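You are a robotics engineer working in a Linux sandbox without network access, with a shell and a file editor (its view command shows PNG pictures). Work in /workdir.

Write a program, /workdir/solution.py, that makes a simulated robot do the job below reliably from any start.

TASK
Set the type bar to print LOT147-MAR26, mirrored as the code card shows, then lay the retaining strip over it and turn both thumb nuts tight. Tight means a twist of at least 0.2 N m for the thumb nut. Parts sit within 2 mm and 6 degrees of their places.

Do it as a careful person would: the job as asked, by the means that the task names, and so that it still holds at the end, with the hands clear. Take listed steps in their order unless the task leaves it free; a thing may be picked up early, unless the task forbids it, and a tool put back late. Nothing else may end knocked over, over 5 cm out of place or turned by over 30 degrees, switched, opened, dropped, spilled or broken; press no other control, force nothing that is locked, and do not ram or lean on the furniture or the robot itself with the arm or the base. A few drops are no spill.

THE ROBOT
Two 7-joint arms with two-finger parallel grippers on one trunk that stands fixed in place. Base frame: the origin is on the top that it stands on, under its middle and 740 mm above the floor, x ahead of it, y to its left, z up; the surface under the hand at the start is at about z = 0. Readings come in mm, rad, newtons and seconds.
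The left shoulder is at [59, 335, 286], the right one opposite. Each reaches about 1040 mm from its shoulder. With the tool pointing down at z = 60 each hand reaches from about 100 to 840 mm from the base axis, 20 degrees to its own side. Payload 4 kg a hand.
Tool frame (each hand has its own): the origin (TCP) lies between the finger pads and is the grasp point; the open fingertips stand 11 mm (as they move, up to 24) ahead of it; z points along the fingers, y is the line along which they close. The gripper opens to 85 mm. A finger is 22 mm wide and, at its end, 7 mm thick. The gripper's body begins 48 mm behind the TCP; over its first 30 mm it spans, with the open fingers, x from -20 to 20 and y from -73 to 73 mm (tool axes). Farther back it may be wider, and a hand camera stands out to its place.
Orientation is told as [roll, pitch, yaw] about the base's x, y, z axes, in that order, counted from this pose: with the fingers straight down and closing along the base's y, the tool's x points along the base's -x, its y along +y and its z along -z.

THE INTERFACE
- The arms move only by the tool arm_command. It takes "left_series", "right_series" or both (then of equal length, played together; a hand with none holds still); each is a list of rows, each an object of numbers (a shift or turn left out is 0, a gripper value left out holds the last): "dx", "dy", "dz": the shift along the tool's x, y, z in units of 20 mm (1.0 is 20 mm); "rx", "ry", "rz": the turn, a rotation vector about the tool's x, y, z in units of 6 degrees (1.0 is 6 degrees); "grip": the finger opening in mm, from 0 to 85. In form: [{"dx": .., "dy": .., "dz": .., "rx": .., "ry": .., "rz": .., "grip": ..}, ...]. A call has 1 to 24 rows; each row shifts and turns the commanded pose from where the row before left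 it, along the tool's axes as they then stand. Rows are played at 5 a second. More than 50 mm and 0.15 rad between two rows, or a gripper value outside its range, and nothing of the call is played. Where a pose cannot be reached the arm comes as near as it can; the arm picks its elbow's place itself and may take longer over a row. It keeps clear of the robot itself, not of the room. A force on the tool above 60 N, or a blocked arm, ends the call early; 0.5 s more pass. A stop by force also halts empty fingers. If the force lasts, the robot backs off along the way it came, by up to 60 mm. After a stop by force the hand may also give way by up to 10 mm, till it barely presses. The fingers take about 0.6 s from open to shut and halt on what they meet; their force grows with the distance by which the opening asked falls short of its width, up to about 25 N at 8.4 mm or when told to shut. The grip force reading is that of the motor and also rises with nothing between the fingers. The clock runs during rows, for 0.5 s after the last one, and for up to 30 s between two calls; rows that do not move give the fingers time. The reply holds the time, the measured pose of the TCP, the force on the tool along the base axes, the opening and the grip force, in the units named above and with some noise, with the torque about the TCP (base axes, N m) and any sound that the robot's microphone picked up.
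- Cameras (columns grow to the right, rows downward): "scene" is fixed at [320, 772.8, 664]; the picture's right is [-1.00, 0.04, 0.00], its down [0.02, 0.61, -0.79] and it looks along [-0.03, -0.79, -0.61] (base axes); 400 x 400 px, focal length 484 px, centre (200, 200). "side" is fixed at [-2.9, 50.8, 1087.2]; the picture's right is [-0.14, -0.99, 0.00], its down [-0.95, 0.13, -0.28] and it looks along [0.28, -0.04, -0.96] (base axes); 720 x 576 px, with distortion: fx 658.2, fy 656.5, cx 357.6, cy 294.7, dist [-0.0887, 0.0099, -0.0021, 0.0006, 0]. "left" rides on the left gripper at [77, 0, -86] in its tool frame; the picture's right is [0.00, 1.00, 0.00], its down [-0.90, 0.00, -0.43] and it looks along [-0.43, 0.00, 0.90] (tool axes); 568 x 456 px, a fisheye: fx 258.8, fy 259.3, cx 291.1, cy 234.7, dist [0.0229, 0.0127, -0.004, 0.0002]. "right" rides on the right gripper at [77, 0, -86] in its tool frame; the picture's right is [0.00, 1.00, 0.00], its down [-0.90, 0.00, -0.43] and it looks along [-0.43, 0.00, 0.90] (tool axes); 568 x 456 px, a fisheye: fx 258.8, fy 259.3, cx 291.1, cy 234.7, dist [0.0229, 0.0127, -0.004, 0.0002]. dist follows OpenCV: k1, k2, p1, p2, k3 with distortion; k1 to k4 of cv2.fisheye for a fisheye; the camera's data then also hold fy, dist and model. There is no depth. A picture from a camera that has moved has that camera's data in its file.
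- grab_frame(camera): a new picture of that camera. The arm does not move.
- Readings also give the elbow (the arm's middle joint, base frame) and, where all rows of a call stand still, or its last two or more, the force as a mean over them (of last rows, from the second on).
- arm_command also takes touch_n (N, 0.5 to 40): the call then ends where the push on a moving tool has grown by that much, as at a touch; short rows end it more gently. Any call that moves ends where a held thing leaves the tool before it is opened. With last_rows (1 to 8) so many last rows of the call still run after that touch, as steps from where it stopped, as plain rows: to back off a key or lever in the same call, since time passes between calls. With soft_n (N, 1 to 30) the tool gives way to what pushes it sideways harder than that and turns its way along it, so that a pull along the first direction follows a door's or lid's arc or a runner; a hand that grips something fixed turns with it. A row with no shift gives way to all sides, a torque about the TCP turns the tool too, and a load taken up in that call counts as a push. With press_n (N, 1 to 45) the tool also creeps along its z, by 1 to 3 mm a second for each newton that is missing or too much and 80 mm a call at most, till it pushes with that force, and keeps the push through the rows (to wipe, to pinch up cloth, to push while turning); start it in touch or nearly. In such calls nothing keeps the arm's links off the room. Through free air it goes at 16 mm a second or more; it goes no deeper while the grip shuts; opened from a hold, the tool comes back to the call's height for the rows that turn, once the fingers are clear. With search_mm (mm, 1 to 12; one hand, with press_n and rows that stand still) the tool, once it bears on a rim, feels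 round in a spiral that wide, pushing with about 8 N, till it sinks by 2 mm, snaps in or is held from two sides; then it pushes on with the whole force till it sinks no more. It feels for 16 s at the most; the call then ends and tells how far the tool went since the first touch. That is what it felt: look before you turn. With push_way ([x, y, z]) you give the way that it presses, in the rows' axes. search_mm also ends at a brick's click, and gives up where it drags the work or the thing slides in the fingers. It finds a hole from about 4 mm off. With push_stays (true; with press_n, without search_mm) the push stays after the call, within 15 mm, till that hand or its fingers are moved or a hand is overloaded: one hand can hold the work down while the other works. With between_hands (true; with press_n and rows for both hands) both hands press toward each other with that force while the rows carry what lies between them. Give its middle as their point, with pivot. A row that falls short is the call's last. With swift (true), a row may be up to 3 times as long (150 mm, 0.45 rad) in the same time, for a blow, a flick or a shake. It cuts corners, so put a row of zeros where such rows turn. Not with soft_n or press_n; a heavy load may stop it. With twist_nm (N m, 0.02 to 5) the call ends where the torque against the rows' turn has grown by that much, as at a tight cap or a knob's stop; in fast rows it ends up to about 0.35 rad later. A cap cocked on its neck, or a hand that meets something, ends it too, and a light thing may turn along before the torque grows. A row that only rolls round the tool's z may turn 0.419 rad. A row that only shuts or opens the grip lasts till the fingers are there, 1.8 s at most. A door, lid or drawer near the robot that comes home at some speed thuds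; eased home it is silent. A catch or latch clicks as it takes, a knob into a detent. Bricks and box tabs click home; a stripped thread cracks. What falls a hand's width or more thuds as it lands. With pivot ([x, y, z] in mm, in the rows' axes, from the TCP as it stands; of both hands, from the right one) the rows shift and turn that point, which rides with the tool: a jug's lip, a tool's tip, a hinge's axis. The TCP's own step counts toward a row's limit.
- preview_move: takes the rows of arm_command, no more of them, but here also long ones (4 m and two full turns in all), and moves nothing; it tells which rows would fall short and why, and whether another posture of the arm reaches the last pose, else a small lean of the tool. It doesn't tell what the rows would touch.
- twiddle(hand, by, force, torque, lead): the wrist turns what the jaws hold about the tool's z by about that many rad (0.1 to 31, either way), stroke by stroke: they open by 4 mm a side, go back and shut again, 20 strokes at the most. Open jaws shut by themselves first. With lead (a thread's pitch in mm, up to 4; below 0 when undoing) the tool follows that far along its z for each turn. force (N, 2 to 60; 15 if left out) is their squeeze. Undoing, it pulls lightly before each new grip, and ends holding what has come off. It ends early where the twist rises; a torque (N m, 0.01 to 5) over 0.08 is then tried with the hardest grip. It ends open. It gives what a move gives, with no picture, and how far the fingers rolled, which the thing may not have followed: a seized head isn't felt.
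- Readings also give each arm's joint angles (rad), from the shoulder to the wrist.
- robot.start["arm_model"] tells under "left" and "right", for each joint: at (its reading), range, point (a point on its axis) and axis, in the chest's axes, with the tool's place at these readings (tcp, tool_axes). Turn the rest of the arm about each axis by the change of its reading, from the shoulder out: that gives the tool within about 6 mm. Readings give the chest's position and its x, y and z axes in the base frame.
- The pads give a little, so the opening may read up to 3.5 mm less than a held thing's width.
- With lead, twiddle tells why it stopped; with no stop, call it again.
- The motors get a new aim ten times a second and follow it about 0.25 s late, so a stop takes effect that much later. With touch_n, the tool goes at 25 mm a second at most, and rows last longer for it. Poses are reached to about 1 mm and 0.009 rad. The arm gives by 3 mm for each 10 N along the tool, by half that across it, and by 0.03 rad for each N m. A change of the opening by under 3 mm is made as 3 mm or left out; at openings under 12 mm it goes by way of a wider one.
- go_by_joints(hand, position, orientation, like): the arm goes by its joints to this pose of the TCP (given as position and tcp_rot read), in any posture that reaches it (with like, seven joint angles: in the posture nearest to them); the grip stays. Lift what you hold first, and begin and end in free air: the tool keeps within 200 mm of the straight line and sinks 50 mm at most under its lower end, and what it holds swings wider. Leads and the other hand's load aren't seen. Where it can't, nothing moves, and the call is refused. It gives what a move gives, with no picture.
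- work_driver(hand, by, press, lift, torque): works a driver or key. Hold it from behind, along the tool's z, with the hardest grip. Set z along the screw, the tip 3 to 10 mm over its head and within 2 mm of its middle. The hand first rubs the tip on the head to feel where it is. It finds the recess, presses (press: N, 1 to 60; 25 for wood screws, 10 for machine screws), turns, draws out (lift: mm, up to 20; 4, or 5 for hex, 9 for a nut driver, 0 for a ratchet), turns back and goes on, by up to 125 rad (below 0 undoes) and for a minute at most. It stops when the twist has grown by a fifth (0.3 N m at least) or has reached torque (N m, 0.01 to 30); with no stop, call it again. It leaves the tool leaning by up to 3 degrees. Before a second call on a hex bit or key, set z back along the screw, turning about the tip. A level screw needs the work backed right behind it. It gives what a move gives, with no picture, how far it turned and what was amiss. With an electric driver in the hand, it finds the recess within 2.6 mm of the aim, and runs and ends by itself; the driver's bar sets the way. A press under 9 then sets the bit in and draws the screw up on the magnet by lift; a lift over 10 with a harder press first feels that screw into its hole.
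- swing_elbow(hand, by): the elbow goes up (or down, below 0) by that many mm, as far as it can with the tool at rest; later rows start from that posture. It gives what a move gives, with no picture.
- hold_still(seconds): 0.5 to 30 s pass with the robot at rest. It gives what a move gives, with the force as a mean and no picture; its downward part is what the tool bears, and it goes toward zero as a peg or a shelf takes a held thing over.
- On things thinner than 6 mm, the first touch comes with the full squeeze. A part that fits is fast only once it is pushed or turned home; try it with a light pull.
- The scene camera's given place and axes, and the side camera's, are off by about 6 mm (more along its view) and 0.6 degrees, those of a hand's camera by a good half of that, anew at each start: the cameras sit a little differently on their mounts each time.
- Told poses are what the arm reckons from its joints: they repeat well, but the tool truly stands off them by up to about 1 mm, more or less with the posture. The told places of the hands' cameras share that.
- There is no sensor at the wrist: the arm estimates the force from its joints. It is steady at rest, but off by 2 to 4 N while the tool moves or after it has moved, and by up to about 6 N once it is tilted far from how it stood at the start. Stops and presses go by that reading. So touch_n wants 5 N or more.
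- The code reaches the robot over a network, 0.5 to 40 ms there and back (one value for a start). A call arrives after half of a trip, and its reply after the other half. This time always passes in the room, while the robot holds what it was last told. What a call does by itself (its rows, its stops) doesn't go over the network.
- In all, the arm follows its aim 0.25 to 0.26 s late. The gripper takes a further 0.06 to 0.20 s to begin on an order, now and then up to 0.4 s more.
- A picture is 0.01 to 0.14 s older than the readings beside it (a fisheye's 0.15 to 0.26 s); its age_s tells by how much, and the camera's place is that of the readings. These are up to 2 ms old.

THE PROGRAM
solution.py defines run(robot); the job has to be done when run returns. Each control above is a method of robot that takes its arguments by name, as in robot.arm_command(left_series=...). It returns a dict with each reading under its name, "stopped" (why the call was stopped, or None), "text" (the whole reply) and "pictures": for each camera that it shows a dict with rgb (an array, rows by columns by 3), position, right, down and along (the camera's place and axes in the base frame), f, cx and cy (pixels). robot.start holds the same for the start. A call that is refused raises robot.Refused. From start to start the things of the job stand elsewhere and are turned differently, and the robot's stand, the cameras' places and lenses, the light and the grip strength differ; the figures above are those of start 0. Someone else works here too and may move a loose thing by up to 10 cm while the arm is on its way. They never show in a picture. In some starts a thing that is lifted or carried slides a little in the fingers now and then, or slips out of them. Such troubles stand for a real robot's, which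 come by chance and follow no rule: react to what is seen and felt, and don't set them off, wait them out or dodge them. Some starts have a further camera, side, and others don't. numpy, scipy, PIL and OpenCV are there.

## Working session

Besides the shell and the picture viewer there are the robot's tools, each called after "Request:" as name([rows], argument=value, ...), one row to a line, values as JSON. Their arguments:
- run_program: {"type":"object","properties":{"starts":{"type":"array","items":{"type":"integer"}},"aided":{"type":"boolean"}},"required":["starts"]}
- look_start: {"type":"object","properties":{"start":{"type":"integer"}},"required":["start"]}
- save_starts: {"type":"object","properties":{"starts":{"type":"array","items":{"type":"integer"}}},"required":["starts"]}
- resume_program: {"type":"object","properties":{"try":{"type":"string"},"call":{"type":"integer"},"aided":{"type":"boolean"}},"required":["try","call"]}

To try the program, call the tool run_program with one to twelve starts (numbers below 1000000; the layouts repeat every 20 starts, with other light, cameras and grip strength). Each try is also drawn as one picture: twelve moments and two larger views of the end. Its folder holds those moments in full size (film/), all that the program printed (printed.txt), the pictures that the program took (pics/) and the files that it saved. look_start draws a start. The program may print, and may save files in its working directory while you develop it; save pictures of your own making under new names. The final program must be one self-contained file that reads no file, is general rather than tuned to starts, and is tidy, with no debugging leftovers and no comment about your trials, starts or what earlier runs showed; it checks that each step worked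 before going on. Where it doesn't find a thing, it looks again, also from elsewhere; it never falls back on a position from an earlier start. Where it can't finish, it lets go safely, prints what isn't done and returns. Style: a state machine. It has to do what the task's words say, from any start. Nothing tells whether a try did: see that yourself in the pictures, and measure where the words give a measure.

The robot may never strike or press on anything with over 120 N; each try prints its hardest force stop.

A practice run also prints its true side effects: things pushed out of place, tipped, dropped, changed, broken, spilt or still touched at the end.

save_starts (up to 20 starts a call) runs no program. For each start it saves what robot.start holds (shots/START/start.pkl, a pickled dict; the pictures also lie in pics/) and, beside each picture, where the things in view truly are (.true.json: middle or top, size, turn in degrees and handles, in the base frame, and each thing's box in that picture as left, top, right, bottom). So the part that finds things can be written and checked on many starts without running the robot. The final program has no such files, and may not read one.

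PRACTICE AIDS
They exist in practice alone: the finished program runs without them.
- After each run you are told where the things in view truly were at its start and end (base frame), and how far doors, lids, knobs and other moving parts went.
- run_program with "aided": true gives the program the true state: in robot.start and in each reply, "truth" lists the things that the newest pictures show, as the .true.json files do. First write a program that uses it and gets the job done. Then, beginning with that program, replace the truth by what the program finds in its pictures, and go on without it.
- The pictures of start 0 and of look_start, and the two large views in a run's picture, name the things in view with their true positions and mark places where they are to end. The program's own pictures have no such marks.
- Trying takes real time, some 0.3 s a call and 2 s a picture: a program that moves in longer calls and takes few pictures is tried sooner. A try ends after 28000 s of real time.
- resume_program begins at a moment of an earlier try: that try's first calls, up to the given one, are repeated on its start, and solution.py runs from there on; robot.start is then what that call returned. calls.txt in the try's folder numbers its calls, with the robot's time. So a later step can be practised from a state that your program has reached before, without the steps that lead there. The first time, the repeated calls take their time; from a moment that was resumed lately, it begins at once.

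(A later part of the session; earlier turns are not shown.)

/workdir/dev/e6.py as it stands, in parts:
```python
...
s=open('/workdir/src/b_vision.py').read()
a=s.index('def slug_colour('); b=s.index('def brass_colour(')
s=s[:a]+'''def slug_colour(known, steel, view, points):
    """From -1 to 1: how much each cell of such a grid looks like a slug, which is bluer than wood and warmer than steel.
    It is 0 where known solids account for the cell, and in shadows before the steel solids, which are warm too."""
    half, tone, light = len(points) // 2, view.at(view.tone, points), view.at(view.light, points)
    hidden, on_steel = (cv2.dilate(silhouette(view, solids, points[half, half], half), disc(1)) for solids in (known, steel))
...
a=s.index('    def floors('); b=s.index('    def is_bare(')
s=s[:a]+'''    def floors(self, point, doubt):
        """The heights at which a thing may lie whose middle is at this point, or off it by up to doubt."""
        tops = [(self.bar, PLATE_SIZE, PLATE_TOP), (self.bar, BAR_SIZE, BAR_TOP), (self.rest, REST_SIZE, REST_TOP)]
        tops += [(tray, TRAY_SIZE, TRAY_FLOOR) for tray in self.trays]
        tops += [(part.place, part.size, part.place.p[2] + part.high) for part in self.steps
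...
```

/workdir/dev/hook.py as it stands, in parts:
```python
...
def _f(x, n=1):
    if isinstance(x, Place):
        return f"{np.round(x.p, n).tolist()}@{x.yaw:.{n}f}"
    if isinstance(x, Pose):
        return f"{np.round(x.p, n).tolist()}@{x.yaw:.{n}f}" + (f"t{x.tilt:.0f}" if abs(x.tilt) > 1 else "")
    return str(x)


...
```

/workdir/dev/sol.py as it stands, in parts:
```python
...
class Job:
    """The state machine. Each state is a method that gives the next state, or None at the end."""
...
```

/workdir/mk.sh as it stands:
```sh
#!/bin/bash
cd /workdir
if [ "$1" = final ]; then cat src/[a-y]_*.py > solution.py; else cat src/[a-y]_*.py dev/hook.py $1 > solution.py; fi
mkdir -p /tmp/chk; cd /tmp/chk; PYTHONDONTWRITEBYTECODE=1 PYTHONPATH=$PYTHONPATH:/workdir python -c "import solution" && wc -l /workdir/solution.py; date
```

```bash
cd /workdir && sed -n 1600,1675p solution.py; sed -n 1715,1845p solution.py; sed -n 1958,1969p solution.py; tail -5 runs/039_start310/calls.txt | cut -c1-200; cat runs/039_start310/printed.txt
```

```text
    # -------- moves

    def travel(self, goal, opening=None):
        arm, load = self.arm, None
        if self.held is not None:
            load = (self.part.corners(self.held.place) - self.held.pose.p) @ self.held.pose.axes
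        arm.move(self.planner.route(arm, goal, self.held.width if self.held else opening or arm.opening, load), opening)

    def park(self):
        self.arm.straighten()
        if np.linalg.norm(self.arm.pose.p - self.arm.parking.p) > 20:
            self.travel(self.arm.parking)
        self.arm.straighten()
        self.arm.clear_elbow()

    def use(self, arm):
        if arm is not self.arm:
            self.park()
            self.arm = arm

    def view_from(self, pose, opening=None):
        self.travel(pose, opening)
        return self.arm.view()

    def view_of(self, point, height):
        """A view from above a point, by the arm on that side if it can."""
        for arm in sorted(self.arms, key=lambda arm: -arm.side * point[1] - 100 * (arm is self.arm)):
            for pose in self.planner.overlooks(arm, point, height, (90 * arm.side, 180, -90 * arm.side, 0)):
                self.use(arm)
                with suppress(NoWay):
                    return self.view_from(pose, 60.0)
        return None

    def views_round(self, point):
        views = [self.view_of(point + aside, 110.0) for aside in ([25.0, -55.0, 0.0], [-60.0, 0.0, 0.0], [25.0, 55.0, 0.0])]
        if not any(views):
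            raise Trouble("no hand can look there")
        return [view for view in views if view is not None]

    def take(self, grasp):
        """Comes down round the part and closes on it."""
        self.use(grasp.arm)
        part, arm = self.part, self.arm
        clear = max(12.0, part.high - part.tip_height + 6)
        self.scene.failed_grasps.append(grasp.pose)
        self.travel(grasp.pose.raised(clear), grasp.width + part.finger_room)
        if arm.lower(clear):
            if arm.pose.p[2] - grasp.pose.p[2] > 4:
                raise Trouble(f"the fingers touched something beside the {part.name}")
            arm.go(arm.pose.raised(1.0))
        if not -3.5 < arm.grip(0.0) - grasp.width < 2.0:
            raise Trouble(f"the fingers did not close on the {part.name}")
        self.scene.failed_grasps.pop()
        self.held = grasp

    def lift(self):
        rise = max(LOOSE_TOP + TRAVEL_GAP + 2 - self.held.place.p[2], 28.0)
        self.arm.move(line(self.arm.pose, self.arm.pose.raised(rise), 12.0))

    def let_go(self):
        self.arm.grip(self.held.width + self.part.release_room)
        self.held = None
        self.arm.move(line(self.arm.pose, self.arm.pose.raised(30.0), 15.0))

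    def look_in_hand(self, allowed, adopt):
        """Checks that the part sits in the fingers as reckoned, within that much, and may adopt what is seen.
        Every third try goes by the reckoning alone, in case that the light deceives."""
        view, expected = self.arm.view(), self.held.place_at(*self.arm.measured())
        seen = self.part.find_in_hand(view, expected) if self.part.troubles % 3 < 2 else None
        if seen is not None and apart(seen.p, expected.p) > allowed:
            raise Trouble(f"the {self.part.name} has shifted in the fingers")
        if seen is not None and adopt:
            self.held = replace(self.held, pose=self.arm.pose_reached(), place=seen)
        return view

            shift = 40.0 * (self.troubles % 3 - 1) if self.troubles else 0.0
            for y in (150.0 + shift, 380.0 + shift):
                pose = arm.wound(Pose(np.array([340.0, y * arm.side, 290.0]), 90 * arm.side))
                views.append(self.view_from(arm.eased(pose), 85.0))
        self.scene.survey(views)
        return self.calibrate

    def calibrate(self):
        """Lets each hand look at the empty bar from several sides, to learn its camera's mount and the bar's place."""
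        bar = self.scene.bar
        for arm in sorted((arm for arm in self.arms if arm.bar is None), key=lambda arm: arm is not self.arm):
            self.use(arm)
            sides = [(110, 90 * arm.side), (-20, 90 * arm.side), (-20, 180), (-90, -90 * arm.side)]
            poses = [arm.eased(arm.wound(Pose(bar.p + [0.0, y * arm.side, 115.0], yaw))) for y, yaw in sides]
            views = [self.view_from(pose, 60.0) for pose in poses]
            mount, place, share = calibrate(views[2:] + views[:2], bar)
            if share < 0.7:
                raise Trouble(f"the {arm.name} camera's views of the bar do not agree")
            arm.eye.mount, arm.bar = mount, place
            self.scene.bar = place
        return self.choose_part

    def choose_part(self):
        self.part, self.plan = next((part for part in self.scene.steps if not part.done), None), None
        if self.part is None:
            return self.finish
        if self.arm.is_contorted:
            self.park()
        if self.part.place is not None:
            return self.find_part
        if isinstance(self.part, Slug) and self.scene.specks + self.scene.lumps:
            return self.search if self.scene.specks else self.examine_lump
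        if isinstance(self.part, Strip) or self.scene.is_bar_searched:
            raise Trouble(f"the {self.part.name} is not in sight")
        return self.search_bar

    def search(self):
        """Reads the next group of specks. One that shows no sign is kept as a lump."""
        specks = self.scene.specks
        groups = [[other for other in specks if apart(other, speck) < 110] for speck in specks]
        centre = np.mean(max(groups, key=len), axis=0) * [1, 1, 0] + (TRAY_FLOOR + GLYPH_Z) * UP
        view = self.view_of(centre, 125.0)
        self.scene.lumps.append(specks.pop(np.argmin([apart(speck, centre) for speck in specks])))
        if view is not None:
            self.scene.read_slugs(view, centre)
            self.scene.find_lumps(view, centre)
        return self.choose_part

    def search_bar(self):
        """Looks along the bar, onto which a slug or nut that is nowhere else may have dropped."""
        scene = self.scene
        scene.is_bar_searched = True
        views = [view for view in (self.view_of(scene.bar.point([x, 0.0, 0.0]), 130.0) for x in (-110.0, 0.0, 110.0)) if view]
        if isinstance(self.part, Slug):
            scene.lumps += reversed(scene.patches_on_bar(views, scene.lump_colour)[:3])
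            return self.choose_part
        for patch in scene.patches_on_bar(views, brass_colour):
            self.part.place = Place(patch, scene.bar.yaw)
            return self.examine_nut
        return self.choose_part

    def examine_lump(self):
        """Looks from three sides at a lump, which may be a fallen slug."""
        lump = self.scene.lumps.pop()
        views = self.views_round(lump)
        for view in views:
            self.scene.read_slugs(view, lump * [1, 1, 0] + (TRAY_FLOOR + GLYPH_Z) * UP)
        if self.part.place is not None:
            return self.find_part
        fallen = Fallen.find(views, self.scene.lump_colour, SLUG_POSTURES, lump, self.scene.floors)
        if fallen is None or (fallen.is_upright and fallen.place.p[2] <= TRAY_FLOOR):
            return self.choose_part
        self.count_trouble("a slug has fallen")
        self.scene.lumps = [other for other in self.scene.lumps if apart(other, fallen.place.p) > 25]
        self.part = fallen
        return self.pick_up

    def examine_nut(self):
        """Looks from three sides at a nut that has not shown its flat top, and so tells how it lies."""
        nut, point = self.part, self.part.place.p
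        views = self.views_round(point)
        fallen = Fallen.find(views, brass_colour, (NUT_UPRIGHT, NUT_ON_EDGE), point, self.scene.floors)
        if fallen is None:
            raise Trouble(f"the {nut.name} is no longer where it was")
        if fallen.is_upright and fallen.place.p[2] <= TRAY_FLOOR:
            nut.place = nut.find_near(views[-1], fallen.place) or fallen.place
            if not nut.is_upside_down(views):
                return self.pick_up
            fallen = Fallen(NUT_UPSIDE_DOWN, nut.place)
        self.count_trouble(f"the {nut.name} has fallen")
        self.part, nut.place = fallen, None
        return self.pick_up

    def find_part(self):
        """Looks at the part from above and then from where the hand comes down, which gives its height too."""
        part, expected = self.part, self.part.place
        grasp = self.planner.likely_grasp(part, self.arm)
        self.use(grasp.arm)
        first = self.view_from(self.planner.first_look(part, grasp), grasp.width + part.finger_room)
        if not part.sight(first, self.scene):
            if isinstance(part, Nut):
                return self.examine_nut
            raise Trouble(f"the {part.name} is no longer where it was")
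        if apart(part.place.p, expected.p) > 30:
            self.count_trouble(f"the {part.name} has moved")
            return self.find_part
        grasp = self.planner.likely_grasp(part, self.arm)
        second = self.view_from(self.planner.second_look(part, self.arm, grasp, first))
        place = part.measure(first, second, self.scene.floors(part.place.p, 8.0, part))
        if place is None:
            self.count_trouble(f"the {part.name} has moved")
            return self.examine_nut if isinstance(part, Nut) and part.troubles % 2 == 0 else self.find_part
        part.place = place
        is_odd = isinstance(part, Nut) and (place.p[2] > TRAY_FLOOR + 2.5 or part.is_upside_down([first, second]))
        return self.examine_nut if is_odd else self.pick_up

    # -------- states: moving things

    def pick_up(self):
        plan = self.planner.plan(self.part, self.arm)
        self.take(plan.grasp)
        self.plan = plan
        if plan.final:
            self.look_in_hand(6.0, adopt=isinstance(self.part, Slug))
        self.lift()
        return self.carry if plan.final else self.set_down

    def carry(self):
        """Brings the part over its place and looks how it sits in the fingers."""
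        part, arm, target = self.part, self.arm, self.plan.target
        self.travel(self.held.pose_for(target).raised(HOVER - target.p[2]))
        return self.finish()

    def finish(self):
        with suppress(*self.failures):
            self.park()
        missing = [f"the {part.name} is not in place" for part in self.scene.steps if not part.done] + self.doubts
        print("Not done: " + ", ".join(missing) if missing else "Done: the type is set and clamped.")
        return None


def run(robot):
    Job(robot).run()
440 939.4 s arm_command
441 945.8 s arm_command
442 946.9 s arm_command
443 951.8 s arm_command
444 954.6 s swing_elbow
the left thumb nut has moved
Done: the type is set and clamped.
```

```bash
cd /workdir && cat > dev/exq.py <<'EOF'


_begin = Job.begin


def _b(self):
    self.scene.steps = [self.scene.strip] + self.scene.nuts[:1]
    return _begin(self)


Job.begin = _b


def _stop(self):
    print("at nut", self.arm.name, _f(self.arm.pose), self.robot.n, _f(self.scene.bar))
    r = self.robot.grab_frame(camera=self.arm.name)
    for t in r["truth"]:
        if "slug" not in t["name"]:
            print(t)
    return None


Job.tighten = _stop
EOF
./mk.sh dev/exq.py
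```

```text
2133 /workdir/solution.py
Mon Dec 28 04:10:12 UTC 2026
```

Request:
run_program(starts=[211], aided=true)

```text
start 211: the program ran to its end; ended at 234 s after 92 calls; force stops 0; side effects: none; picture: runs/040_start211/film.png
truly, at the start (base frame, mm): letter l slug middle [418.0, -326.0, 21.0], turned -79.0 degrees; letter o slug middle [361.0, -333.0, 21.0], turned -86.0 degrees; letter t slug middle [290.0, 232.0, 21.0], turned 102.0 degrees; figure one slug middle [355.0, 201.0, 21.0], turned -78.0 degrees; figure four slug middle [373.0, -421.0, 21.0], turned -84.0 degrees; figure seven slug middle [281.0, 275.0, 21.0], turned -83.0 degrees; dash slug middle [329.0, 330.0, 21.0], turned -74.0 degrees; letter m slug middle [347.0, 244.0, 21.0], turned -83.0 degrees; letter a slug middle [272.0, 318.0, 21.0], turned -76.0 degrees; letter r slug middle [412.0, -282.0, 21.0], turned 103.0 degrees; figure two slug middle [355.0, -290.0, 21.0], turned 101.0 degrees; figure six slug middle [338.0, 287.0, 21.0], turned -76.0 degrees; retaining strip middle [445.0, -50.0, 16.0], turned -90.0 degrees; thumb nut middle [342.0, -92.0, 6.0], turned 138.0 degrees; thumb nut middle [365.0, -2.0, 6.0], turned -121.0 degrees; type leaflet middle [620.0, -330.0, 133.0], turned -96.0 degrees
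truly, at the end (base frame, mm): letter l slug middle [418.0, -326.0, 21.0], turned -79.0 degrees; letter o slug middle [361.0, -333.0, 21.0], turned -86.0 degrees; letter t slug middle [290.0, 232.0, 21.0], turned 102.0 degrees; figure one slug middle [355.0, 201.0, 21.0], turned -78.0 degrees; figure four slug middle [373.0, -421.0, 21.0], turned -84.0 degrees; figure seven slug middle [281.0, 275.0, 21.0], turned -83.0 degrees; dash slug middle [329.0, 330.0, 21.0], turned -74.0 degrees; letter m slug middle [347.0, 244.0, 21.0], turned -83.0 degrees; letter a slug middle [272.0, 318.0, 21.0], turned -76.0 degrees; letter r slug middle [412.0, -282.0, 21.0], turned 103.0 degrees; figure two slug middle [355.0, -290.0, 21.0], turned 101.0 degrees; figure six slug middle [338.0, 287.0, 21.0], turned -76.0 degrees; retaining strip middle [266.0, -50.0, 38.0], turned -90.0 degrees; thumb nut middle [265.0, -174.0, 48.0], turned 131.0 degrees; thumb nut middle [365.0, -2.0, 6.0], turned -121.0 degrees; strip rest middle [445.0, -50.0, 6.0], turned -90.0 degrees
at nut right [265.6, -174.3, 68.6]@305.0 91 [265.5, -50.8, 0.0]@-90.0
{'name': 'retaining strip', 'centre': [266.0, -50.0, 38.0], 'size': [282.0, 42.0, 8.0], 'yaw': -90.0, 'tilt': 0, 'foot_top_z': [34.0, 42.0]}
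{'name': 'thumb nut', 'centre': [265.0, -174.0, 48.0], 'size': [26.0, 26.0, 12.0], 'yaw': 131.0, 'tilt': 0, 'foot_top_z': [42.0, 54.0]}
{'name': 'thumb nut', 'centre': [365.0, -2.0, 6.0], 'size': [26.0, 26.0, 12.0], 'yaw': -121.0, 'tilt': 0, 'foot_top_z': [0.0, 12.0]}
{'name': 'strip rest', 'centre': [445.0, -50.0, 6.0], 'size': [172.0, 60.0, 12.0], 'yaw': -90.0, 'tilt': 0, 'foot_top_z': [0.0, 12.0]}
```

```bash
cd /workdir && cat > dev/base3.py <<'EOF'
import math
import numpy as np
from scipy.spatial.transform import Rotation
TD=np.diag([-1.,1.,-1.])
H='right'
class X:
    def __init__(s,robot):
        s.r=robot; s.L=robot.hold_still(seconds=0.5); s.p0,s.R0=s.pose(); s.p,s.R=s.p0.copy(),s.R0.copy()
    def pose(s): return np.array(s.L[H+'_position']),Rotation.from_euler('xyz',s.L[H+'_tcp_rot']).as_matrix()@TD
    def cmd(s,rows,**k):
        s.L=s.r.arm_command(**{H+'_series':rows},**k)
        if s.L['stopped'] or 'press_n' in k: s.p,s.R=s.pose()
        return s.L
    def rows(s,off=(0,0,0),rz=0.,rx=0.,ry=0.,n=None):
        p=s.p0+s.R0@np.array(off,float); R=s.R0@Rotation.from_euler('ZYX',[rz,ry,rx],degrees=True).as_matrix()
        rv=Rotation.from_matrix(s.R.T@R).as_rotvec(degrees=True)
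        n=n or max(1,math.ceil(np.linalg.norm(rv)/8),math.ceil(np.linalg.norm(p-s.p)/15))
        out=[]
        for i in range(n):
            Ri=s.R@Rotation.from_rotvec(rv*i/n,degrees=True).as_matrix()
            out.append(dict(zip(('dx','dy','dz','rx','ry','rz'),map(float,[*(Ri.T@(p-s.p)/n/20),*(rv/n/6)]))))
        s.p,s.R=p,R
        return out
    def go(s,off=(0,0,0),rz=0.,rx=0.,ry=0.,n=None,still=0,**k): return s.cmd(s.rows(off,rz,rx,ry,n)+[{'dx':0}]*still,**k)
    def grip(s,g): return s.cmd([{'grip':g}])
    def hold(s,t): s.L=s.r.hold_still(seconds=t); return s.L
    def ang(s): return round(Rotation.from_matrix(s.R0.T@s.pose()[1]).as_rotvec(degrees=True)[2],2)
    def off(s): return np.round((s.pose()[0]-s.p0)@s.R0,1).tolist()
    def T(s): return s.L[H+'_ft_torque'][2]
    def F(s): return np.round(np.array(s.L[H+'_ft_force'])@s.R0,1).tolist()
    def w(s): return s.L[H+'_gripper_width'],s.L[H+'_grasp_force']
    def nut(s):
        t=[t for t in s.r.grab_frame(camera=H)['truth'] if 'nut' in t['name'] and t['centre'][2]>30]
        return t[0]['yaw'] if t else None
EOF
cat > dev/ey1.py <<'EOF'
def run(robot):
    x=X(robot)
    print('start',x.p0,x.nut(),x.w())
    for k in range(8):
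        x.grip(0); x.hold(0.5); t0=x.T()
        x.go(rz=12,n=4); a=[(x.T(),x.ang())]
        for t in (0.5,1,4):
            x.hold(t); a.append((x.T(),x.ang()))
        w=x.w()
        x.grip(33); x.hold(1); a.append(('open',x.T(),x.ang()))
        x.go(); print(k,t0,a,w,x.nut())
    for d in ((0,0,-4),(6,0,0),(-6,0,0),(0,0,-4)):
        x.grip(0); x.go(d,n=6); a=[(x.F(),x.off())]
        x.hold(2); a.append((x.F(),x.off()))
        x.grip(33); x.hold(1); a.append(('open',x.F(),x.off()))
        x.go(); print(d,a,x.nut())
    print(x.L['text'])
EOF
cat dev/base3.py dev/ey1.py > solution.py
```

```text
(no output)
```

Request:
resume_program(try="040_start211", call=92, aided=true)

```text
start 211: the program ran to its end; ended at 384 s after 110 calls; force stops 0; side effects: none; picture: runs/041_start211/film.png
truly, at the start (base frame, mm): letter l slug middle [418.0, -326.0, 21.0], turned -79.0 degrees; letter o slug middle [361.0, -333.0, 21.0], turned -86.0 degrees; letter t slug middle [290.0, 232.0, 21.0], turned 102.0 degrees; figure one slug middle [355.0, 201.0, 21.0], turned -78.0 degrees; figure four slug middle [373.0, -421.0, 21.0], turned -84.0 degrees; figure seven slug middle [281.0, 275.0, 21.0], turned -83.0 degrees; dash slug middle [329.0, 330.0, 21.0], turned -74.0 degrees; letter m slug middle [347.0, 244.0, 21.0], turned -83.0 degrees; letter a slug middle [272.0, 318.0, 21.0], turned -76.0 degrees; letter r slug middle [412.0, -282.0, 21.0], turned 103.0 degrees; figure two slug middle [355.0, -290.0, 21.0], turned 101.0 degrees; figure six slug middle [338.0, 287.0, 21.0], turned -76.0 degrees; retaining strip middle [445.0, -50.0, 16.0], turned -90.0 degrees; thumb nut middle [342.0, -92.0, 6.0], turned 138.0 degrees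; thumb nut middle [365.0, -2.0, 6.0], turned -121.0 degrees; type leaflet middle [620.0, -330.0, 133.0], turned -96.0 degrees
truly, at the end (base frame, mm): letter l slug middle [418.0, -326.0, 21.0], turned -79.0 degrees; letter o slug middle [361.0, -333.0, 21.0], turned -86.0 degrees; letter t slug middle [290.0, 232.0, 21.0], turned 102.0 degrees; figure one slug middle [355.0, 201.0, 21.0], turned -78.0 degrees; figure four slug middle [373.0, -421.0, 21.0], turned -84.0 degrees; figure seven slug middle [281.0, 275.0, 21.0], turned -83.0 degrees; dash slug middle [329.0, 330.0, 21.0], turned -74.0 degrees; letter m slug middle [347.0, 244.0, 21.0], turned -83.0 degrees; letter a slug middle [272.0, 318.0, 21.0], turned -76.0 degrees; letter r slug middle [412.0, -282.0, 21.0], turned 103.0 degrees; figure two slug middle [355.0, -290.0, 21.0], turned 101.0 degrees; figure six slug middle [338.0, 287.0, 21.0], turned -76.0 degrees; retaining strip middle [266.0, -50.0, 38.0], turned -90.0 degrees; thumb nut middle [265.0, -174.0, 48.0], turned 129.0 degrees; thumb nut middle [365.0, -2.0, 6.0], turned -121.0 degrees; strip rest middle [445.0, -50.0, 6.0], turned -90.0 degrees
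, (0.18, np.float64(11.92)), (0.07, np.float64(11.97)), (0.11, np.float64(11.97)), ('open', -0.01, np.float64(11.97))] (26.0, 22.4) 130.0
2 0.06 [(0.23, np.float64(11.52)), (0.23, np.float64(11.57)), (0.11, np.float64(11.69)), (0.11, np.float64(11.69)), ('open', 0.03, np.float64(12.09))] (25.7, 22.5) 130.0
3 0.06 [(0.18, np.float64(11.8)), (0.16, np.float64(11.97)), (0.09, np.float64(11.97)), (-0.06, np.float64(12.09)), ('open', 0.09, np.float64(12.09))] (25.7, 23.2) 130.0
4 0.02 [(0.17, np.float64(11.69)), (0.14, np.float64(11.92)), (0.09, np.float64(11.97)), (0.09, np.float64(11.97)), ('open', -0.02, np.float64(11.97))] (25.7, 22.7) 129.0
5 0.14 [(0.18, np.float64(11.8)), (0.15, np.float64(11.97)), (0.18, np.float64(12.03)), (0.03, np.float64(12.03)), ('open', -0.01, np.float64(11.98))] (25.7, 23.0) 129.0
6 -0.09 [(0.14, np.float64(11.4)), (0.01, np.float64(11.57)), (0.07, np.float64(11.69)), (0.04, np.float64(11.69)), ('open', 0.01, np.float64(11.98))] (25.7, 23.2) 129.0
7 0.01 [(0.18, np.float64(11.69)), (0.19, np.float64(11.8)), (0.21, np.float64(11.8)), (0.09, np.float64(11.8)), ('open', 0.04, np.float64(11.8))] (25.7, 22.5) 128.0
(0, 0, -4) [([2.2, -4.0, 11.7], [-0.1, -1.6, 0.1]), ([2.4, -4.2, 11.6], [-0.1, -1.6, 0.1]), ('open', [1.0, -2.0, 1.8], [-0.0, -1.7, 0.1])] 129.0
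(6, 0, 0) [([-9.2, -0.6, -2.5], [0.5, -1.8, 0.2]), ([-9.8, 0.0, -2.3], [0.5, -1.8, 0.2]), ('open', [1.2, 0.4, -1.4], [0.5, -1.8, 0.3])] 129.0
(-6, 0, 0) [([11.8, -3.7, -0.7], [-0.7, -1.8, 0.1]), ([11.5, -3.5, -0.8], [-0.7, -1.8, 0.1]), ('open', [0.1, -0.0, -0.7], [-0.7, -1.8, 0.1])] 129.0
(0, 0, -4) [([1.4, -2.2, 13.5], [-0.7, -1.5, 0.1]), ([1.7, -2.3, 13.1], [-0.7, -1.5, 0.1]), ('open', [1.6, 0.0, 1.6], [-0.8, -1.5, 0.1])] 129.0
time: 383.5
left_position: [390.8, 520.6, 329.6]
left_tcp_rot: [0.004, 0.002, 3.14]
left_ft_force: [0.2, -1.2, 0.8]
left_ft_torque: [0.12, -0.03, 0.08]
left_gripper_width: 60.5
left_grasp_force: 0.0
left_joint angles: [0.173, 0.215, 0.88, 1.613, -0.171, 1.395, 0.728]
left_elbow: [154.9, 321.1, 696.0]
right_position: [266.5, -174.2, 69.0]
right_tcp_rot: [-0.007, 0.0, -0.958]
right_ft_force: [-1.9, 1.5, 1.4]
right_ft_torque: [-0.29, -0.23, 0.07]
right_gripper_width: 32.9
right_grasp_force: 0.0
right_joint angles: [-0.096, 0.637, -1.023, 2.4, 1.005, 0.642, 0.452]
right_elbow: [304.0, -362.1, 627.1]
right joints allow a turn about the tool's z of: [5.934, -2.967]
chest position: [0.1, 0.0, 285.8]
chest axes: [[1.0, 0.0, 0.0], [0.0, 1.0, 0.0], [0.0, 0.0, 1.0]]
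```

```bash
cd /workdir && head -c 900 runs/041_start211/printed.txt; cat > dev/ey2.py <<'EOF'
def run(robot):
    x=X(robot)
    print('start',x.p0,x.nut(),x.w())
    for k in range(3):
        x.grip(0); x.go(rz=40,n=5); t=x.T(); x.grip(33); x.go(); print('pinch',t,x.nut())
    for g in (14,19):
      for force in (20,30,45):
        x.go((0,0,-14),still=1); x.grip(g); x.go((0,0,-10.5),still=2)
        f0=x.F(); t0=x.T()
        x.cmd([{'dx':0}]*8,press_n=force); a=(x.F(),x.off(),x.w(),x.L['stopped'])
        x.cmd([{'rz':5/6}]*6,press_n=force); b=(x.F(),x.off(),x.ang(),x.T(),x.w(),x.L['stopped'])
        x.cmd([{'dz':-0.5}]*2); x.p,x.R=x.pose()
        x.go((0,0,-20),still=1)
        print(g,force,f0,t0,a,b,'nut',x.nut())
    print(x.L['text'][:0])
EOF
cat dev/base3.py dev/ey2.py > solution.py; sed -i 's/def ang(s): return round(\(.*\),2)$/def ang(s): return round(float(\1),2)/' dev/base3.py; cat dev/base3.py dev/ey2.py > solution.py
```

```text
start [ 266.3 -173.8   68.8] 131.0 (32.9, 0.0)
0 0.1 [(0.27, np.float64(11.69)), (0.22, np.float64(11.92)), (0.16, np.float64(12.03)), (0.12, np.float64(12.03)), ('open', 0.09, np.float64(11.97))] (26.0, 22.3) 131.0
1 0.02 [(0.16, np.float64(11.69)), (0.18, np.float64(11.92)), (0.07, np.float64(11.97)), (0.11, np.float64(11.97)), ('open', -0.01, np.float64(11.97))] (26.0, 22.4) 130.0
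2 0.06 [(0.23, np.float64(11.52)), (0.23, np.float64(11.57)), (0.11, np.float64(11.69)), (0.11, np.float64(11.69)), ('open', 0.03, np.float64(12.09))] (25.7, 22.5) 130.0
3 0.06 [(0.18, np.float64(11.8)), (0.16, np.float64(11.97)), (0.09, np.float64(11.97)), (-0.06, np.float64(12.09)), ('open', 0.09, np.float64(12.09))] (25.7, 23.2) 130.0
4 0.02 [(0.17, np.float64(11.69)), (0.14, np.float64(11.92)), (0.09, np.float64(11.97)), (0.09, np.float64(11.97)), ('open', -0.02, np.float64(11.97))] (25.7, 22.7) 129.0
5 
```

Request:
resume_program(try="040_start211", call=92, aided=true)

```text
start 211: the program ran to its end; ended at 309 s after 65 calls; force stops 0; side effects: none; picture: runs/042_start211/film.png
truly, at the start (base frame, mm): letter l slug middle [418.0, -326.0, 21.0], turned -79.0 degrees; letter o slug middle [361.0, -333.0, 21.0], turned -86.0 degrees; letter t slug middle [290.0, 232.0, 21.0], turned 102.0 degrees; figure one slug middle [355.0, 201.0, 21.0], turned -78.0 degrees; figure four slug middle [373.0, -421.0, 21.0], turned -84.0 degrees; figure seven slug middle [281.0, 275.0, 21.0], turned -83.0 degrees; dash slug middle [329.0, 330.0, 21.0], turned -74.0 degrees; letter m slug middle [347.0, 244.0, 21.0], turned -83.0 degrees; letter a slug middle [272.0, 318.0, 21.0], turned -76.0 degrees; letter r slug middle [412.0, -282.0, 21.0], turned 103.0 degrees; figure two slug middle [355.0, -290.0, 21.0], turned 101.0 degrees; figure six slug middle [338.0, 287.0, 21.0], turned -76.0 degrees; retaining strip middle [445.0, -50.0, 16.0], turned -90.0 degrees; thumb nut middle [342.0, -92.0, 6.0], turned 138.0 degrees; thumb nut middle [365.0, -2.0, 6.0], turned -121.0 degrees; type leaflet middle [620.0, -330.0, 133.0], turned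 -96.0 degrees
truly, at the end (base frame, mm): letter l slug middle [418.0, -326.0, 21.0], turned -79.0 degrees; letter o slug middle [361.0, -333.0, 21.0], turned -86.0 degrees; letter t slug middle [290.0, 232.0, 21.0], turned 102.0 degrees; figure one slug middle [355.0, 201.0, 21.0], turned -78.0 degrees; figure four slug middle [373.0, -421.0, 21.0], turned -84.0 degrees; figure seven slug middle [281.0, 275.0, 21.0], turned -83.0 degrees; dash slug middle [329.0, 330.0, 21.0], turned -74.0 degrees; letter m slug middle [347.0, 244.0, 21.0], turned -83.0 degrees; letter a slug middle [272.0, 318.0, 21.0], turned -76.0 degrees; letter r slug middle [412.0, -282.0, 21.0], turned 103.0 degrees; figure two slug middle [355.0, -290.0, 21.0], turned 101.0 degrees; figure six slug middle [338.0, 287.0, 21.0], turned -76.0 degrees; retaining strip middle [266.0, -50.0, 38.0], turned -90.0 degrees; thumb nut middle [265.0, -174.0, 48.0], turned 126.0 degrees; thumb nut middle [365.0, -2.0, 6.0], turned -121.0 degrees; strip rest middle [445.0, -50.0, 6.0], turned -90.0 degrees
start [ 266.3 -173.9   68.8] 131.0 (32.9, 0.0)
pinch 0.09 131.0
pinch 0.13 130.0
pinch 0.32 130.0
14 20 [1.4, -0.2, -0.6] 0.03 ([-0.8, -1.1, -21.9], [-0.3, 0.2, -9.4], (14.3, 0.8), None) ([1.4, -4.2, -19.8], [-0.8, -0.5, -9.5], 29.79, 0.28, (14.9, 1.4), None) nut 130.0
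14 30 [2.2, -0.7, -2.1] 0.02 ([-1.4, -2.8, -30.5], [0.3, 1.3, -9.5], (14.9, 2.1), None) ([-2.7, -6.5, -32.4], [-1.0, -0.5, -9.5], 29.39, 0.37, (14.9, 1.5), None) nut 129.0
14 45 [3.6, -0.4, 0.5] 0.11 ([-1.9, -6.2, -48.6], [-0.3, 0.7, -9.3], (12.7, 2.0), None) ([-4.8, -8.1, -47.3], [-1.2, -0.9, -8.8], 29.62, 0.21, (18.0, 5.1), None) nut 128.0
19 20 [-1.1, 1.3, -0.5] 0.14 ([-1.7, -1.1, -20.2], [-0.4, 0.1, -9.2], (19.5, 0.8), None) ([-4.6, -6.1, -21.9], [-2.5, -2.1, -9.1], 29.62, -0.06, (19.2, 1.0), None) nut 128.0
19 30 [1.9, -1.2, 0.3] 0.16 ([-0.6, 2.3, -26.2], [0.3, 1.6, -9.3], (20.1, 2.0), None) ([-0.7, 0.4, -31.0], [-0.2, 1.7, -8.0], 29.68, 0.27, (20.1, 13.3), None) nut 127.0
19 45 [2.5, -1.7, -0.9] 0.03 ([-0.3, -7.4, -47.6], [0.6, -1.5, -7.9], (26.7, 12.1), None) ([3.9, 1.1, 0.1], [-1.8, -2.1, -9.4], 27.79, 0.16, (19.5, 0.2), 'stopped in row 6 (right hand): the held thing left the tool; the commanded pose is now the measured one') nut 126.0
```

```bash
cd /workdir && cat > dev/ey3.py <<'EOF'
def run(robot):
    x=X(robot)
    print('start',x.p0,x.nut(),x.w())
    def pinch(n,deg=48):
        out=[]
        for k in range(n):
            x.grip(0); x.go(rz=deg,n=24); t=x.T(); x.grip(33); x.hold(0.5); t-=x.T(); x.go(n=6)
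            out.append((round(t,2),x.nut() if k%2 else ''))
        print('pinch',deg,out)
    def top(n,force,g=12):
        out=[]
        x.go((0,0,-14),still=1); x.grip(g)
        for k in range(n):
            x.go((0,0,-10.5),still=2)
            x.cmd([{'dx':0}]*4,press_n=force)
            x.cmd([{'rz':2/6}]*24,press_n=force); b=(x.T(),x.F(),x.off(),x.w()[0],x.L['stopped'])
            x.cmd([{'dz':-0.5}]*2); x.p,x.R=x.pose()
            x.go((0,0,-20),still=1); out.append((b,x.nut()))
        print('top',force,out)
        x.grip(33); x.go((0,0,-14),still=1); x.go(still=1)
    pinch(6)
    top(3,30)
    top(3,15)
    x.go((0,0,-14),still=1); x.grip(8)
    for sg in (1,-1):
        x.go((0,0,-10.5),still=2)
        x.cmd([{'dx':0}]*4,press_n=20); out=[x.F()]
        for i in range(5):
            x.cmd([{'dx':sg*1/20}]*2,press_n=20); out.append((x.F(),x.off()[0]))
        x.cmd([{'dz':-0.5}]*2); x.p,x.R=x.pose(); x.go((0,0,-20),still=1)
        print('drag',out)
    x.grip(33); x.go((0,0,-14),still=1); x.go(still=1)
    pinch(12)
    pinch(6,8)
EOF
cat dev/base3.py dev/ey3.py > solution.py
```

```text
(no output)
```

Request:
resume_program(try="040_start211", call=92, aided=true)

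```text
start 211: the program ran to its end; ended at 578 s after 203 calls; force stops 0; side effects: none; picture: runs/043_start211/film.png
truly, at the start (base frame, mm): letter l slug middle [418.0, -326.0, 21.0], turned -79.0 degrees; letter o slug middle [361.0, -333.0, 21.0], turned -86.0 degrees; letter t slug middle [290.0, 232.0, 21.0], turned 102.0 degrees; figure one slug middle [355.0, 201.0, 21.0], turned -78.0 degrees; figure four slug middle [373.0, -421.0, 21.0], turned -84.0 degrees; figure seven slug middle [281.0, 275.0, 21.0], turned -83.0 degrees; dash slug middle [329.0, 330.0, 21.0], turned -74.0 degrees; letter m slug middle [347.0, 244.0, 21.0], turned -83.0 degrees; letter a slug middle [272.0, 318.0, 21.0], turned -76.0 degrees; letter r slug middle [412.0, -282.0, 21.0], turned 103.0 degrees; figure two slug middle [355.0, -290.0, 21.0], turned 101.0 degrees; figure six slug middle [338.0, 287.0, 21.0], turned -76.0 degrees; retaining strip middle [445.0, -50.0, 16.0], turned -90.0 degrees; thumb nut middle [342.0, -92.0, 6.0], turned 138.0 degrees; thumb nut middle [365.0, -2.0, 6.0], turned -121.0 degrees; type leaflet middle [620.0, -330.0, 133.0], turned -96.0 degrees
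truly, at the end (base frame, mm): letter l slug middle [418.0, -326.0, 21.0], turned -79.0 degrees; letter o slug middle [361.0, -333.0, 21.0], turned -86.0 degrees; letter t slug middle [290.0, 232.0, 21.0], turned 102.0 degrees; figure one slug middle [355.0, 201.0, 21.0], turned -78.0 degrees; figure four slug middle [373.0, -421.0, 21.0], turned -84.0 degrees; figure seven slug middle [281.0, 275.0, 21.0], turned -83.0 degrees; dash slug middle [329.0, 330.0, 21.0], turned -74.0 degrees; letter m slug middle [347.0, 244.0, 21.0], turned -83.0 degrees; letter a slug middle [272.0, 318.0, 21.0], turned -76.0 degrees; letter r slug middle [412.0, -282.0, 21.0], turned 103.0 degrees; figure two slug middle [355.0, -290.0, 21.0], turned 101.0 degrees; figure six slug middle [338.0, 287.0, 21.0], turned -76.0 degrees; retaining strip middle [266.0, -50.0, 38.0], turned -90.0 degrees; thumb nut middle [265.0, -174.0, 48.0], turned 119.0 degrees; thumb nut middle [365.0, -2.0, 6.0], turned -121.0 degrees; strip rest middle [445.0, -50.0, 6.0], turned -90.0 degrees
start [ 266.3 -173.9   68.8] 131.0 (32.9, 0.0)
pinch 48 [(0.04, ''), (0.06, 129.0), (0.0, ''), (-0.02, 128.0), (-0.06, ''), (0.01, 127.0)]
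top 30 [((0.25, [-0.7, -6.5, -34.7], [-0.3, -2.0, -9.7], 12.4, None), 126.0), ((0.27, [-3.8, -10.4, -32.4], [-1.0, -3.7, -9.7], 12.4, None), 126.0), ((0.32, [-0.6, -3.7, -28.7], [-0.5, -1.9, -9.6], 12.1, None), 126.0)]
top 15 [((0.11, [1.1, -2.7, -13.9], [-0.7, -0.3, -9.7], 12.1, None), 126.0), ((0.17, [-1.6, -5.4, -14.5], [-0.8, -2.6, -9.9], 12.1, None), 126.0), ((0.12, [-1.4, -4.8, -12.6], [-1.2, -1.9, -9.6], 12.1, None), 126.0)]
drag [[-1.2, -2.2, -19.7], ([-6.0, -0.2, -20.0], 0.4), ([-10.1, -0.7, -19.7], 0.6), ([-13.1, 0.2, -20.0], 0.7), ([-11.2, -0.3, -19.4], 2.3), ([-12.0, -0.7, -20.4], 4.1)]
drag [[2.3, -2.1, -17.4], ([5.3, -2.7, -20.4], 0.1), ([9.3, -2.7, -20.3], 0.0), ([12.4, -3.2, -20.6], -0.1), ([17.3, -5.3, -19.8], -1.1), ([12.4, -2.9, -21.2], -3.2)]
pinch 48 [(0.13, ''), (0.02, 124.0), (0.22, ''), (0.05, 123.0), (0.04, ''), (0.15, 123.0), (0.17, ''), (0.19, 122.0), (0.09, ''), (0.06, 121.0), (0.21, ''), (0.11, 120.0)]
pinch 8 [(0.03, ''), (0.05, 120.0), (0.05, ''), (0.2, 119.0), (0.14, ''), (0.05, 119.0)]
```

```bash
cd /workdir && cat runs/043*/printed.txt
```

```text
start [ 266.3 -173.9   68.8] 131.0 (32.9, 0.0)
pinch 48 [(0.04, ''), (0.06, 129.0), (0.0, ''), (-0.02, 128.0), (-0.06, ''), (0.01, 127.0)]
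top 30 [((0.25, [-0.7, -6.5, -34.7], [-0.3, -2.0, -9.7], 12.4, None), 126.0), ((0.27, [-3.8, -10.4, -32.4], [-1.0, -3.7, -9.7], 12.4, None), 126.0), ((0.32, [-0.6, -3.7, -28.7], [-0.5, -1.9, -9.6], 12.1, None), 126.0)]
top 15 [((0.11, [1.1, -2.7, -13.9], [-0.7, -0.3, -9.7], 12.1, None), 126.0), ((0.17, [-1.6, -5.4, -14.5], [-0.8, -2.6, -9.9], 12.1, None), 126.0), ((0.12, [-1.4, -4.8, -12.6], [-1.2, -1.9, -9.6], 12.1, None), 126.0)]
drag [[-1.2, -2.2, -19.7], ([-6.0, -0.2, -20.0], 0.4), ([-10.1, -0.7, -19.7], 0.6), ([-13.1, 0.2, -20.0], 0.7), ([-11.2, -0.3, -19.4], 2.3), ([-12.0, -0.7, -20.4], 4.1)]
drag [[2.3, -2.1, -17.4], ([5.3, -2.7, -20.4], 0.1), ([9.3, -2.7, -20.3], 0.0), ([12.4, -3.2, -20.6], -0.1), ([17.3, -5.3, -19.8], -1.1), ([12.4, -2.9, -21.2], -3.2)]
pinch 48 [(0.13, ''), (0.02, 124.0), (0.22, ''), (0.05, 123.0), (0.04, ''), (0.15, 123.0), (0.17, ''), (0.19, 122.0), (0.09, ''), (0.06, 121.0), (0.21, ''), (0.11, 120.0)]
pinch 8 [(0.03, ''), (0.05, 120.0), (0.05, ''), (0.2, 119.0), (0.14, ''), (0.05, 119.0)]
```

```bash
cd /workdir && cat > dev/ey4.py <<'EOF'
def run(robot):
    x=X(robot)
    print('start',x.p0,x.nut(),x.w())
    x.go((0,0,-25)); 
    x.p0=np.array([265.4,-174.2,56.5]); x.R0=Rotation.from_euler('z',270,degrees=True).as_matrix()@TD
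    x.go((0,0,-35)); x.grip(85)
    def tilt(): return np.round(Rotation.from_matrix(x.R0.T@x.pose()[1]).as_rotvec(degrees=True),1).tolist()
    x.go((6,-27,-25)); x.go((6,-27,0),n=5,still=2); print('ready',x.off(),x.F(),x.nut())
    for force in (20,30,30,40,40,45):
        x.go((6,-27,0),still=2); f0=x.F()
        x.cmd([{'dx':0}]*6,press_n=force,push_way=[0,-1,0]); out=[(f0,x.F(),x.off(),tilt(),x.w()[0],x.L['stopped'])]
        for i in range(4):
            x.cmd([{'dx':-1/20}]*4,press_n=force,push_way=[0,-1,0]); out.append((x.F(),x.off(),x.L['stopped']))
        x.p,x.R=x.pose(); o=x.off()
        x.go((o[0],-26,0),still=1)
        print(force,out,'nut',x.nut())
    print(x.L['text'][:0])
EOF
cat dev/base3.py dev/ey4.py > solution.py
```

```text
(no output)
```

Request:
resume_program(try="040_start211", call=92, aided=true)

```text
start 211: the program ran to its end; ended at 297 s after 56 calls; force stops 0; side effects: lt nut0 is still touched; picture: runs/044_start211/film.png
truly, at the start (base frame, mm): letter l slug middle [418.0, -326.0, 21.0], turned -79.0 degrees; letter o slug middle [361.0, -333.0, 21.0], turned -86.0 degrees; letter t slug middle [290.0, 232.0, 21.0], turned 102.0 degrees; figure one slug middle [355.0, 201.0, 21.0], turned -78.0 degrees; figure four slug middle [373.0, -421.0, 21.0], turned -84.0 degrees; figure seven slug middle [281.0, 275.0, 21.0], turned -83.0 degrees; dash slug middle [329.0, 330.0, 21.0], turned -74.0 degrees; letter m slug middle [347.0, 244.0, 21.0], turned -83.0 degrees; letter a slug middle [272.0, 318.0, 21.0], turned -76.0 degrees; letter r slug middle [412.0, -282.0, 21.0], turned 103.0 degrees; figure two slug middle [355.0, -290.0, 21.0], turned 101.0 degrees; figure six slug middle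 [338.0, 287.0, 21.0], turned -76.0 degrees; retaining strip middle [445.0, -50.0, 16.0], turned -90.0 degrees; thumb nut middle [342.0, -92.0, 6.0], turned 138.0 degrees; thumb nut middle [365.0, -2.0, 6.0], turned -121.0 degrees; type leaflet middle [620.0, -330.0, 133.0], turned -96.0 degrees
truly, at the end (base frame, mm): letter l slug middle [418.0, -326.0, 21.0], turned -79.0 degrees; letter o slug middle [361.0, -333.0, 21.0], turned -86.0 degrees; letter t slug middle [290.0, 232.0, 21.0], turned 102.0 degrees; figure one slug middle [355.0, 201.0, 21.0], turned -78.0 degrees; figure four slug middle [373.0, -421.0, 21.0], turned -84.0 degrees; figure seven slug middle [281.0, 275.0, 21.0], turned -83.0 degrees; dash slug middle [329.0, 330.0, 21.0], turned -74.0 degrees; letter m slug middle [347.0, 244.0, 21.0], turned -83.0 degrees; letter a slug middle [272.0, 318.0, 21.0], turned -76.0 degrees; letter r slug middle [412.0, -282.0, 21.0], turned 103.0 degrees; figure two slug middle [355.0, -290.0, 21.0], turned 101.0 degrees; figure six slug middle [338.0, 287.0, 21.0], turned -76.0 degrees; retaining strip middle [266.0, -50.0, 38.0], turned -90.0 degrees; thumb nut middle [265.0, -174.0, 48.0], turned 130.0 degrees; thumb nut middle [365.0, -2.0, 6.0], turned -121.0 degrees; type tray middle [393.0, -351.0, 5.0], turned -82.0 degrees
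start [ 266.3 -173.9   68.8] 131.0 (32.9, 0.0)
ready [5.2, -27.9, 0.5] [2.8, -1.9, 0.1] 131.0
20 [([3.0, -2.2, 0.2], [-1.8, 20.0, 3.3], [6.0, -31.0, 1.1], [-0.2, 0.2, 0.4], 85.6, None), ([4.3, 18.7, 5.1], [5.5, -31.0, 1.0], None), ([8.0, 20.3, 4.0], [4.0, -31.0, 0.3], None), ([10.2, 17.6, 1.4], [0.7, -31.0, -0.8], None), ([11.3, 18.8, 1.0], [-3.7, -30.6, -1.4], None)] nut 130.0
30 [([-5.1, 12.8, -2.6], [-6.3, 30.5, 2.6], [-3.0, -31.2, 0.6], [-0.3, -0.9, 2.0], 85.6, None), ([-1.3, 30.7, 3.1], [-3.4, -31.2, 0.6], None), ([4.1, 30.1, 4.0], [-3.7, -31.2, 0.7], None), ([10.4, 28.9, 4.2], [-3.9, -31.1, 0.7], None), ([11.5, 33.5, 2.5], [-7.9, -31.2, -1.4], None)] nut 130.0
30 [([-9.2, 23.6, -4.6], [-8.8, 29.3, -4.3], [-5.9, -31.4, 0.8], [-0.4, -1.0, 1.6], 85.6, None), ([-1.8, 29.9, -1.7], [-6.4, -31.3, 0.8], None), ([4.0, 30.8, -0.2], [-6.9, -31.2, 0.6], None), ([10.7, 29.5, -0.2], [-7.3, -30.9, 0.4], None), ([13.6, 28.0, 1.9], [-8.9, -30.9, 0.6], None)] nut 130.0
40 [([-9.1, 24.2, -4.3], [-5.3, 38.9, 4.2], [-7.9, -31.3, 1.6], [-0.3, -1.5, 2.0], 85.6, None), ([-2.9, 41.8, 6.5], [-8.1, -31.3, 1.6], None), ([1.9, 40.5, 4.7], [-8.5, -31.3, 1.6], None), ([5.4, 37.1, 6.0], [-8.9, -31.4, 1.6], None), ([5.5, 37.2, 5.7], [-9.1, -31.4, 1.5], None)] nut 130.0
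40 [([-8.4, 33.9, 3.8], [-4.0, 39.4, 6.0], [-8.4, -31.3, 1.4], [-0.5, -1.9, 1.4], 85.6, None), ([-1.3, 42.9, 5.9], [-8.6, -31.2, 1.2], None), ([-0.5, 41.1, 6.2], [-8.8, -31.2, 1.0], None), ([5.6, 37.2, 7.3], [-9.5, -31.3, 1.3], None), ([5.5, 37.6, 9.9], [-9.7, -31.2, 1.1], None)] nut 130.0
45 [([-10.8, 31.9, 3.6], [-1.0, 43.7, 11.3], [-9.7, -31.4, 1.2], [-1.2, -2.1, 1.2], 85.6, None), ([0.5, 45.3, 11.1], [-9.9, -31.4, 1.1], None), ([-0.7, 44.8, 9.8], [-10.1, -31.4, 0.7], None), ([-0.8, 44.2, 13.1], [-10.2, -31.3, 0.5], None), ([-0.5, 44.3, 13.3], [-10.3, -31.3, 0.5], None)] nut 130.0
```

```bash
cd /workdir && cat > dev/ey4.py <<'EOF'
def run(robot):
    x=X(robot)
    print('start',x.p0,x.nut(),x.w())
    x.go((0,0,-25)); 
    x.p0=np.array([265.4,-174.2,56.5]); x.R0=Rotation.from_euler('z',270,degrees=True).as_matrix()@TD
    x.go((0,0,-35)); x.grip(85)
    def tilt(): return np.round(Rotation.from_matrix(x.R0.T@x.pose()[1]).as_rotvec(degrees=True),1).tolist()
    x.go((6,-27,-25)); x.go((6,-27,0),n=5,still=2); print('ready',x.off(),x.F(),x.nut())
    for force in (30,30,40,40,45):
        x.go((6,-27,0),still=2); f0=x.F()
        x.cmd([{'dx':0}]*6,press_n=force,push_way=[0,-1,0]); print(force,f0,x.F(),x.off(),tilt(),x.w()[0],x.L['stopped'])
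        sent=0
        for i in range(10):
            x.cmd([{'dx':-1/20}]*5,press_n=force,push_way=[0,-1,0]); sent+=5; print('   ',sent,x.F(),x.off(),tilt(),x.T(),x.L['stopped'],x.nut() if i>1 else '')
            if x.off()[0]<-4: break
        o=x.off(); back=sent-(6-o[0])
        x.cmd([{'dx':back/20/3}]*3); print('  eased',x.F(),x.off())
        x.cmd([{'dy':0.2}]*4+[{'dx':0}]); print('  off',x.F(),x.off())
        for k in range(4):
            if x.off()[1]>-29: break
            x.cmd([{'dy':0.2}]*2+[{'dx':0}]); print('  off',x.F(),x.off())
        x.p,x.R=x.pose()
        print('  nut',x.nut())
    x.go((6,-25,-25))
EOF
cat dev/base3.py dev/ey4.py > solution.py
```

```text
(no output)
```

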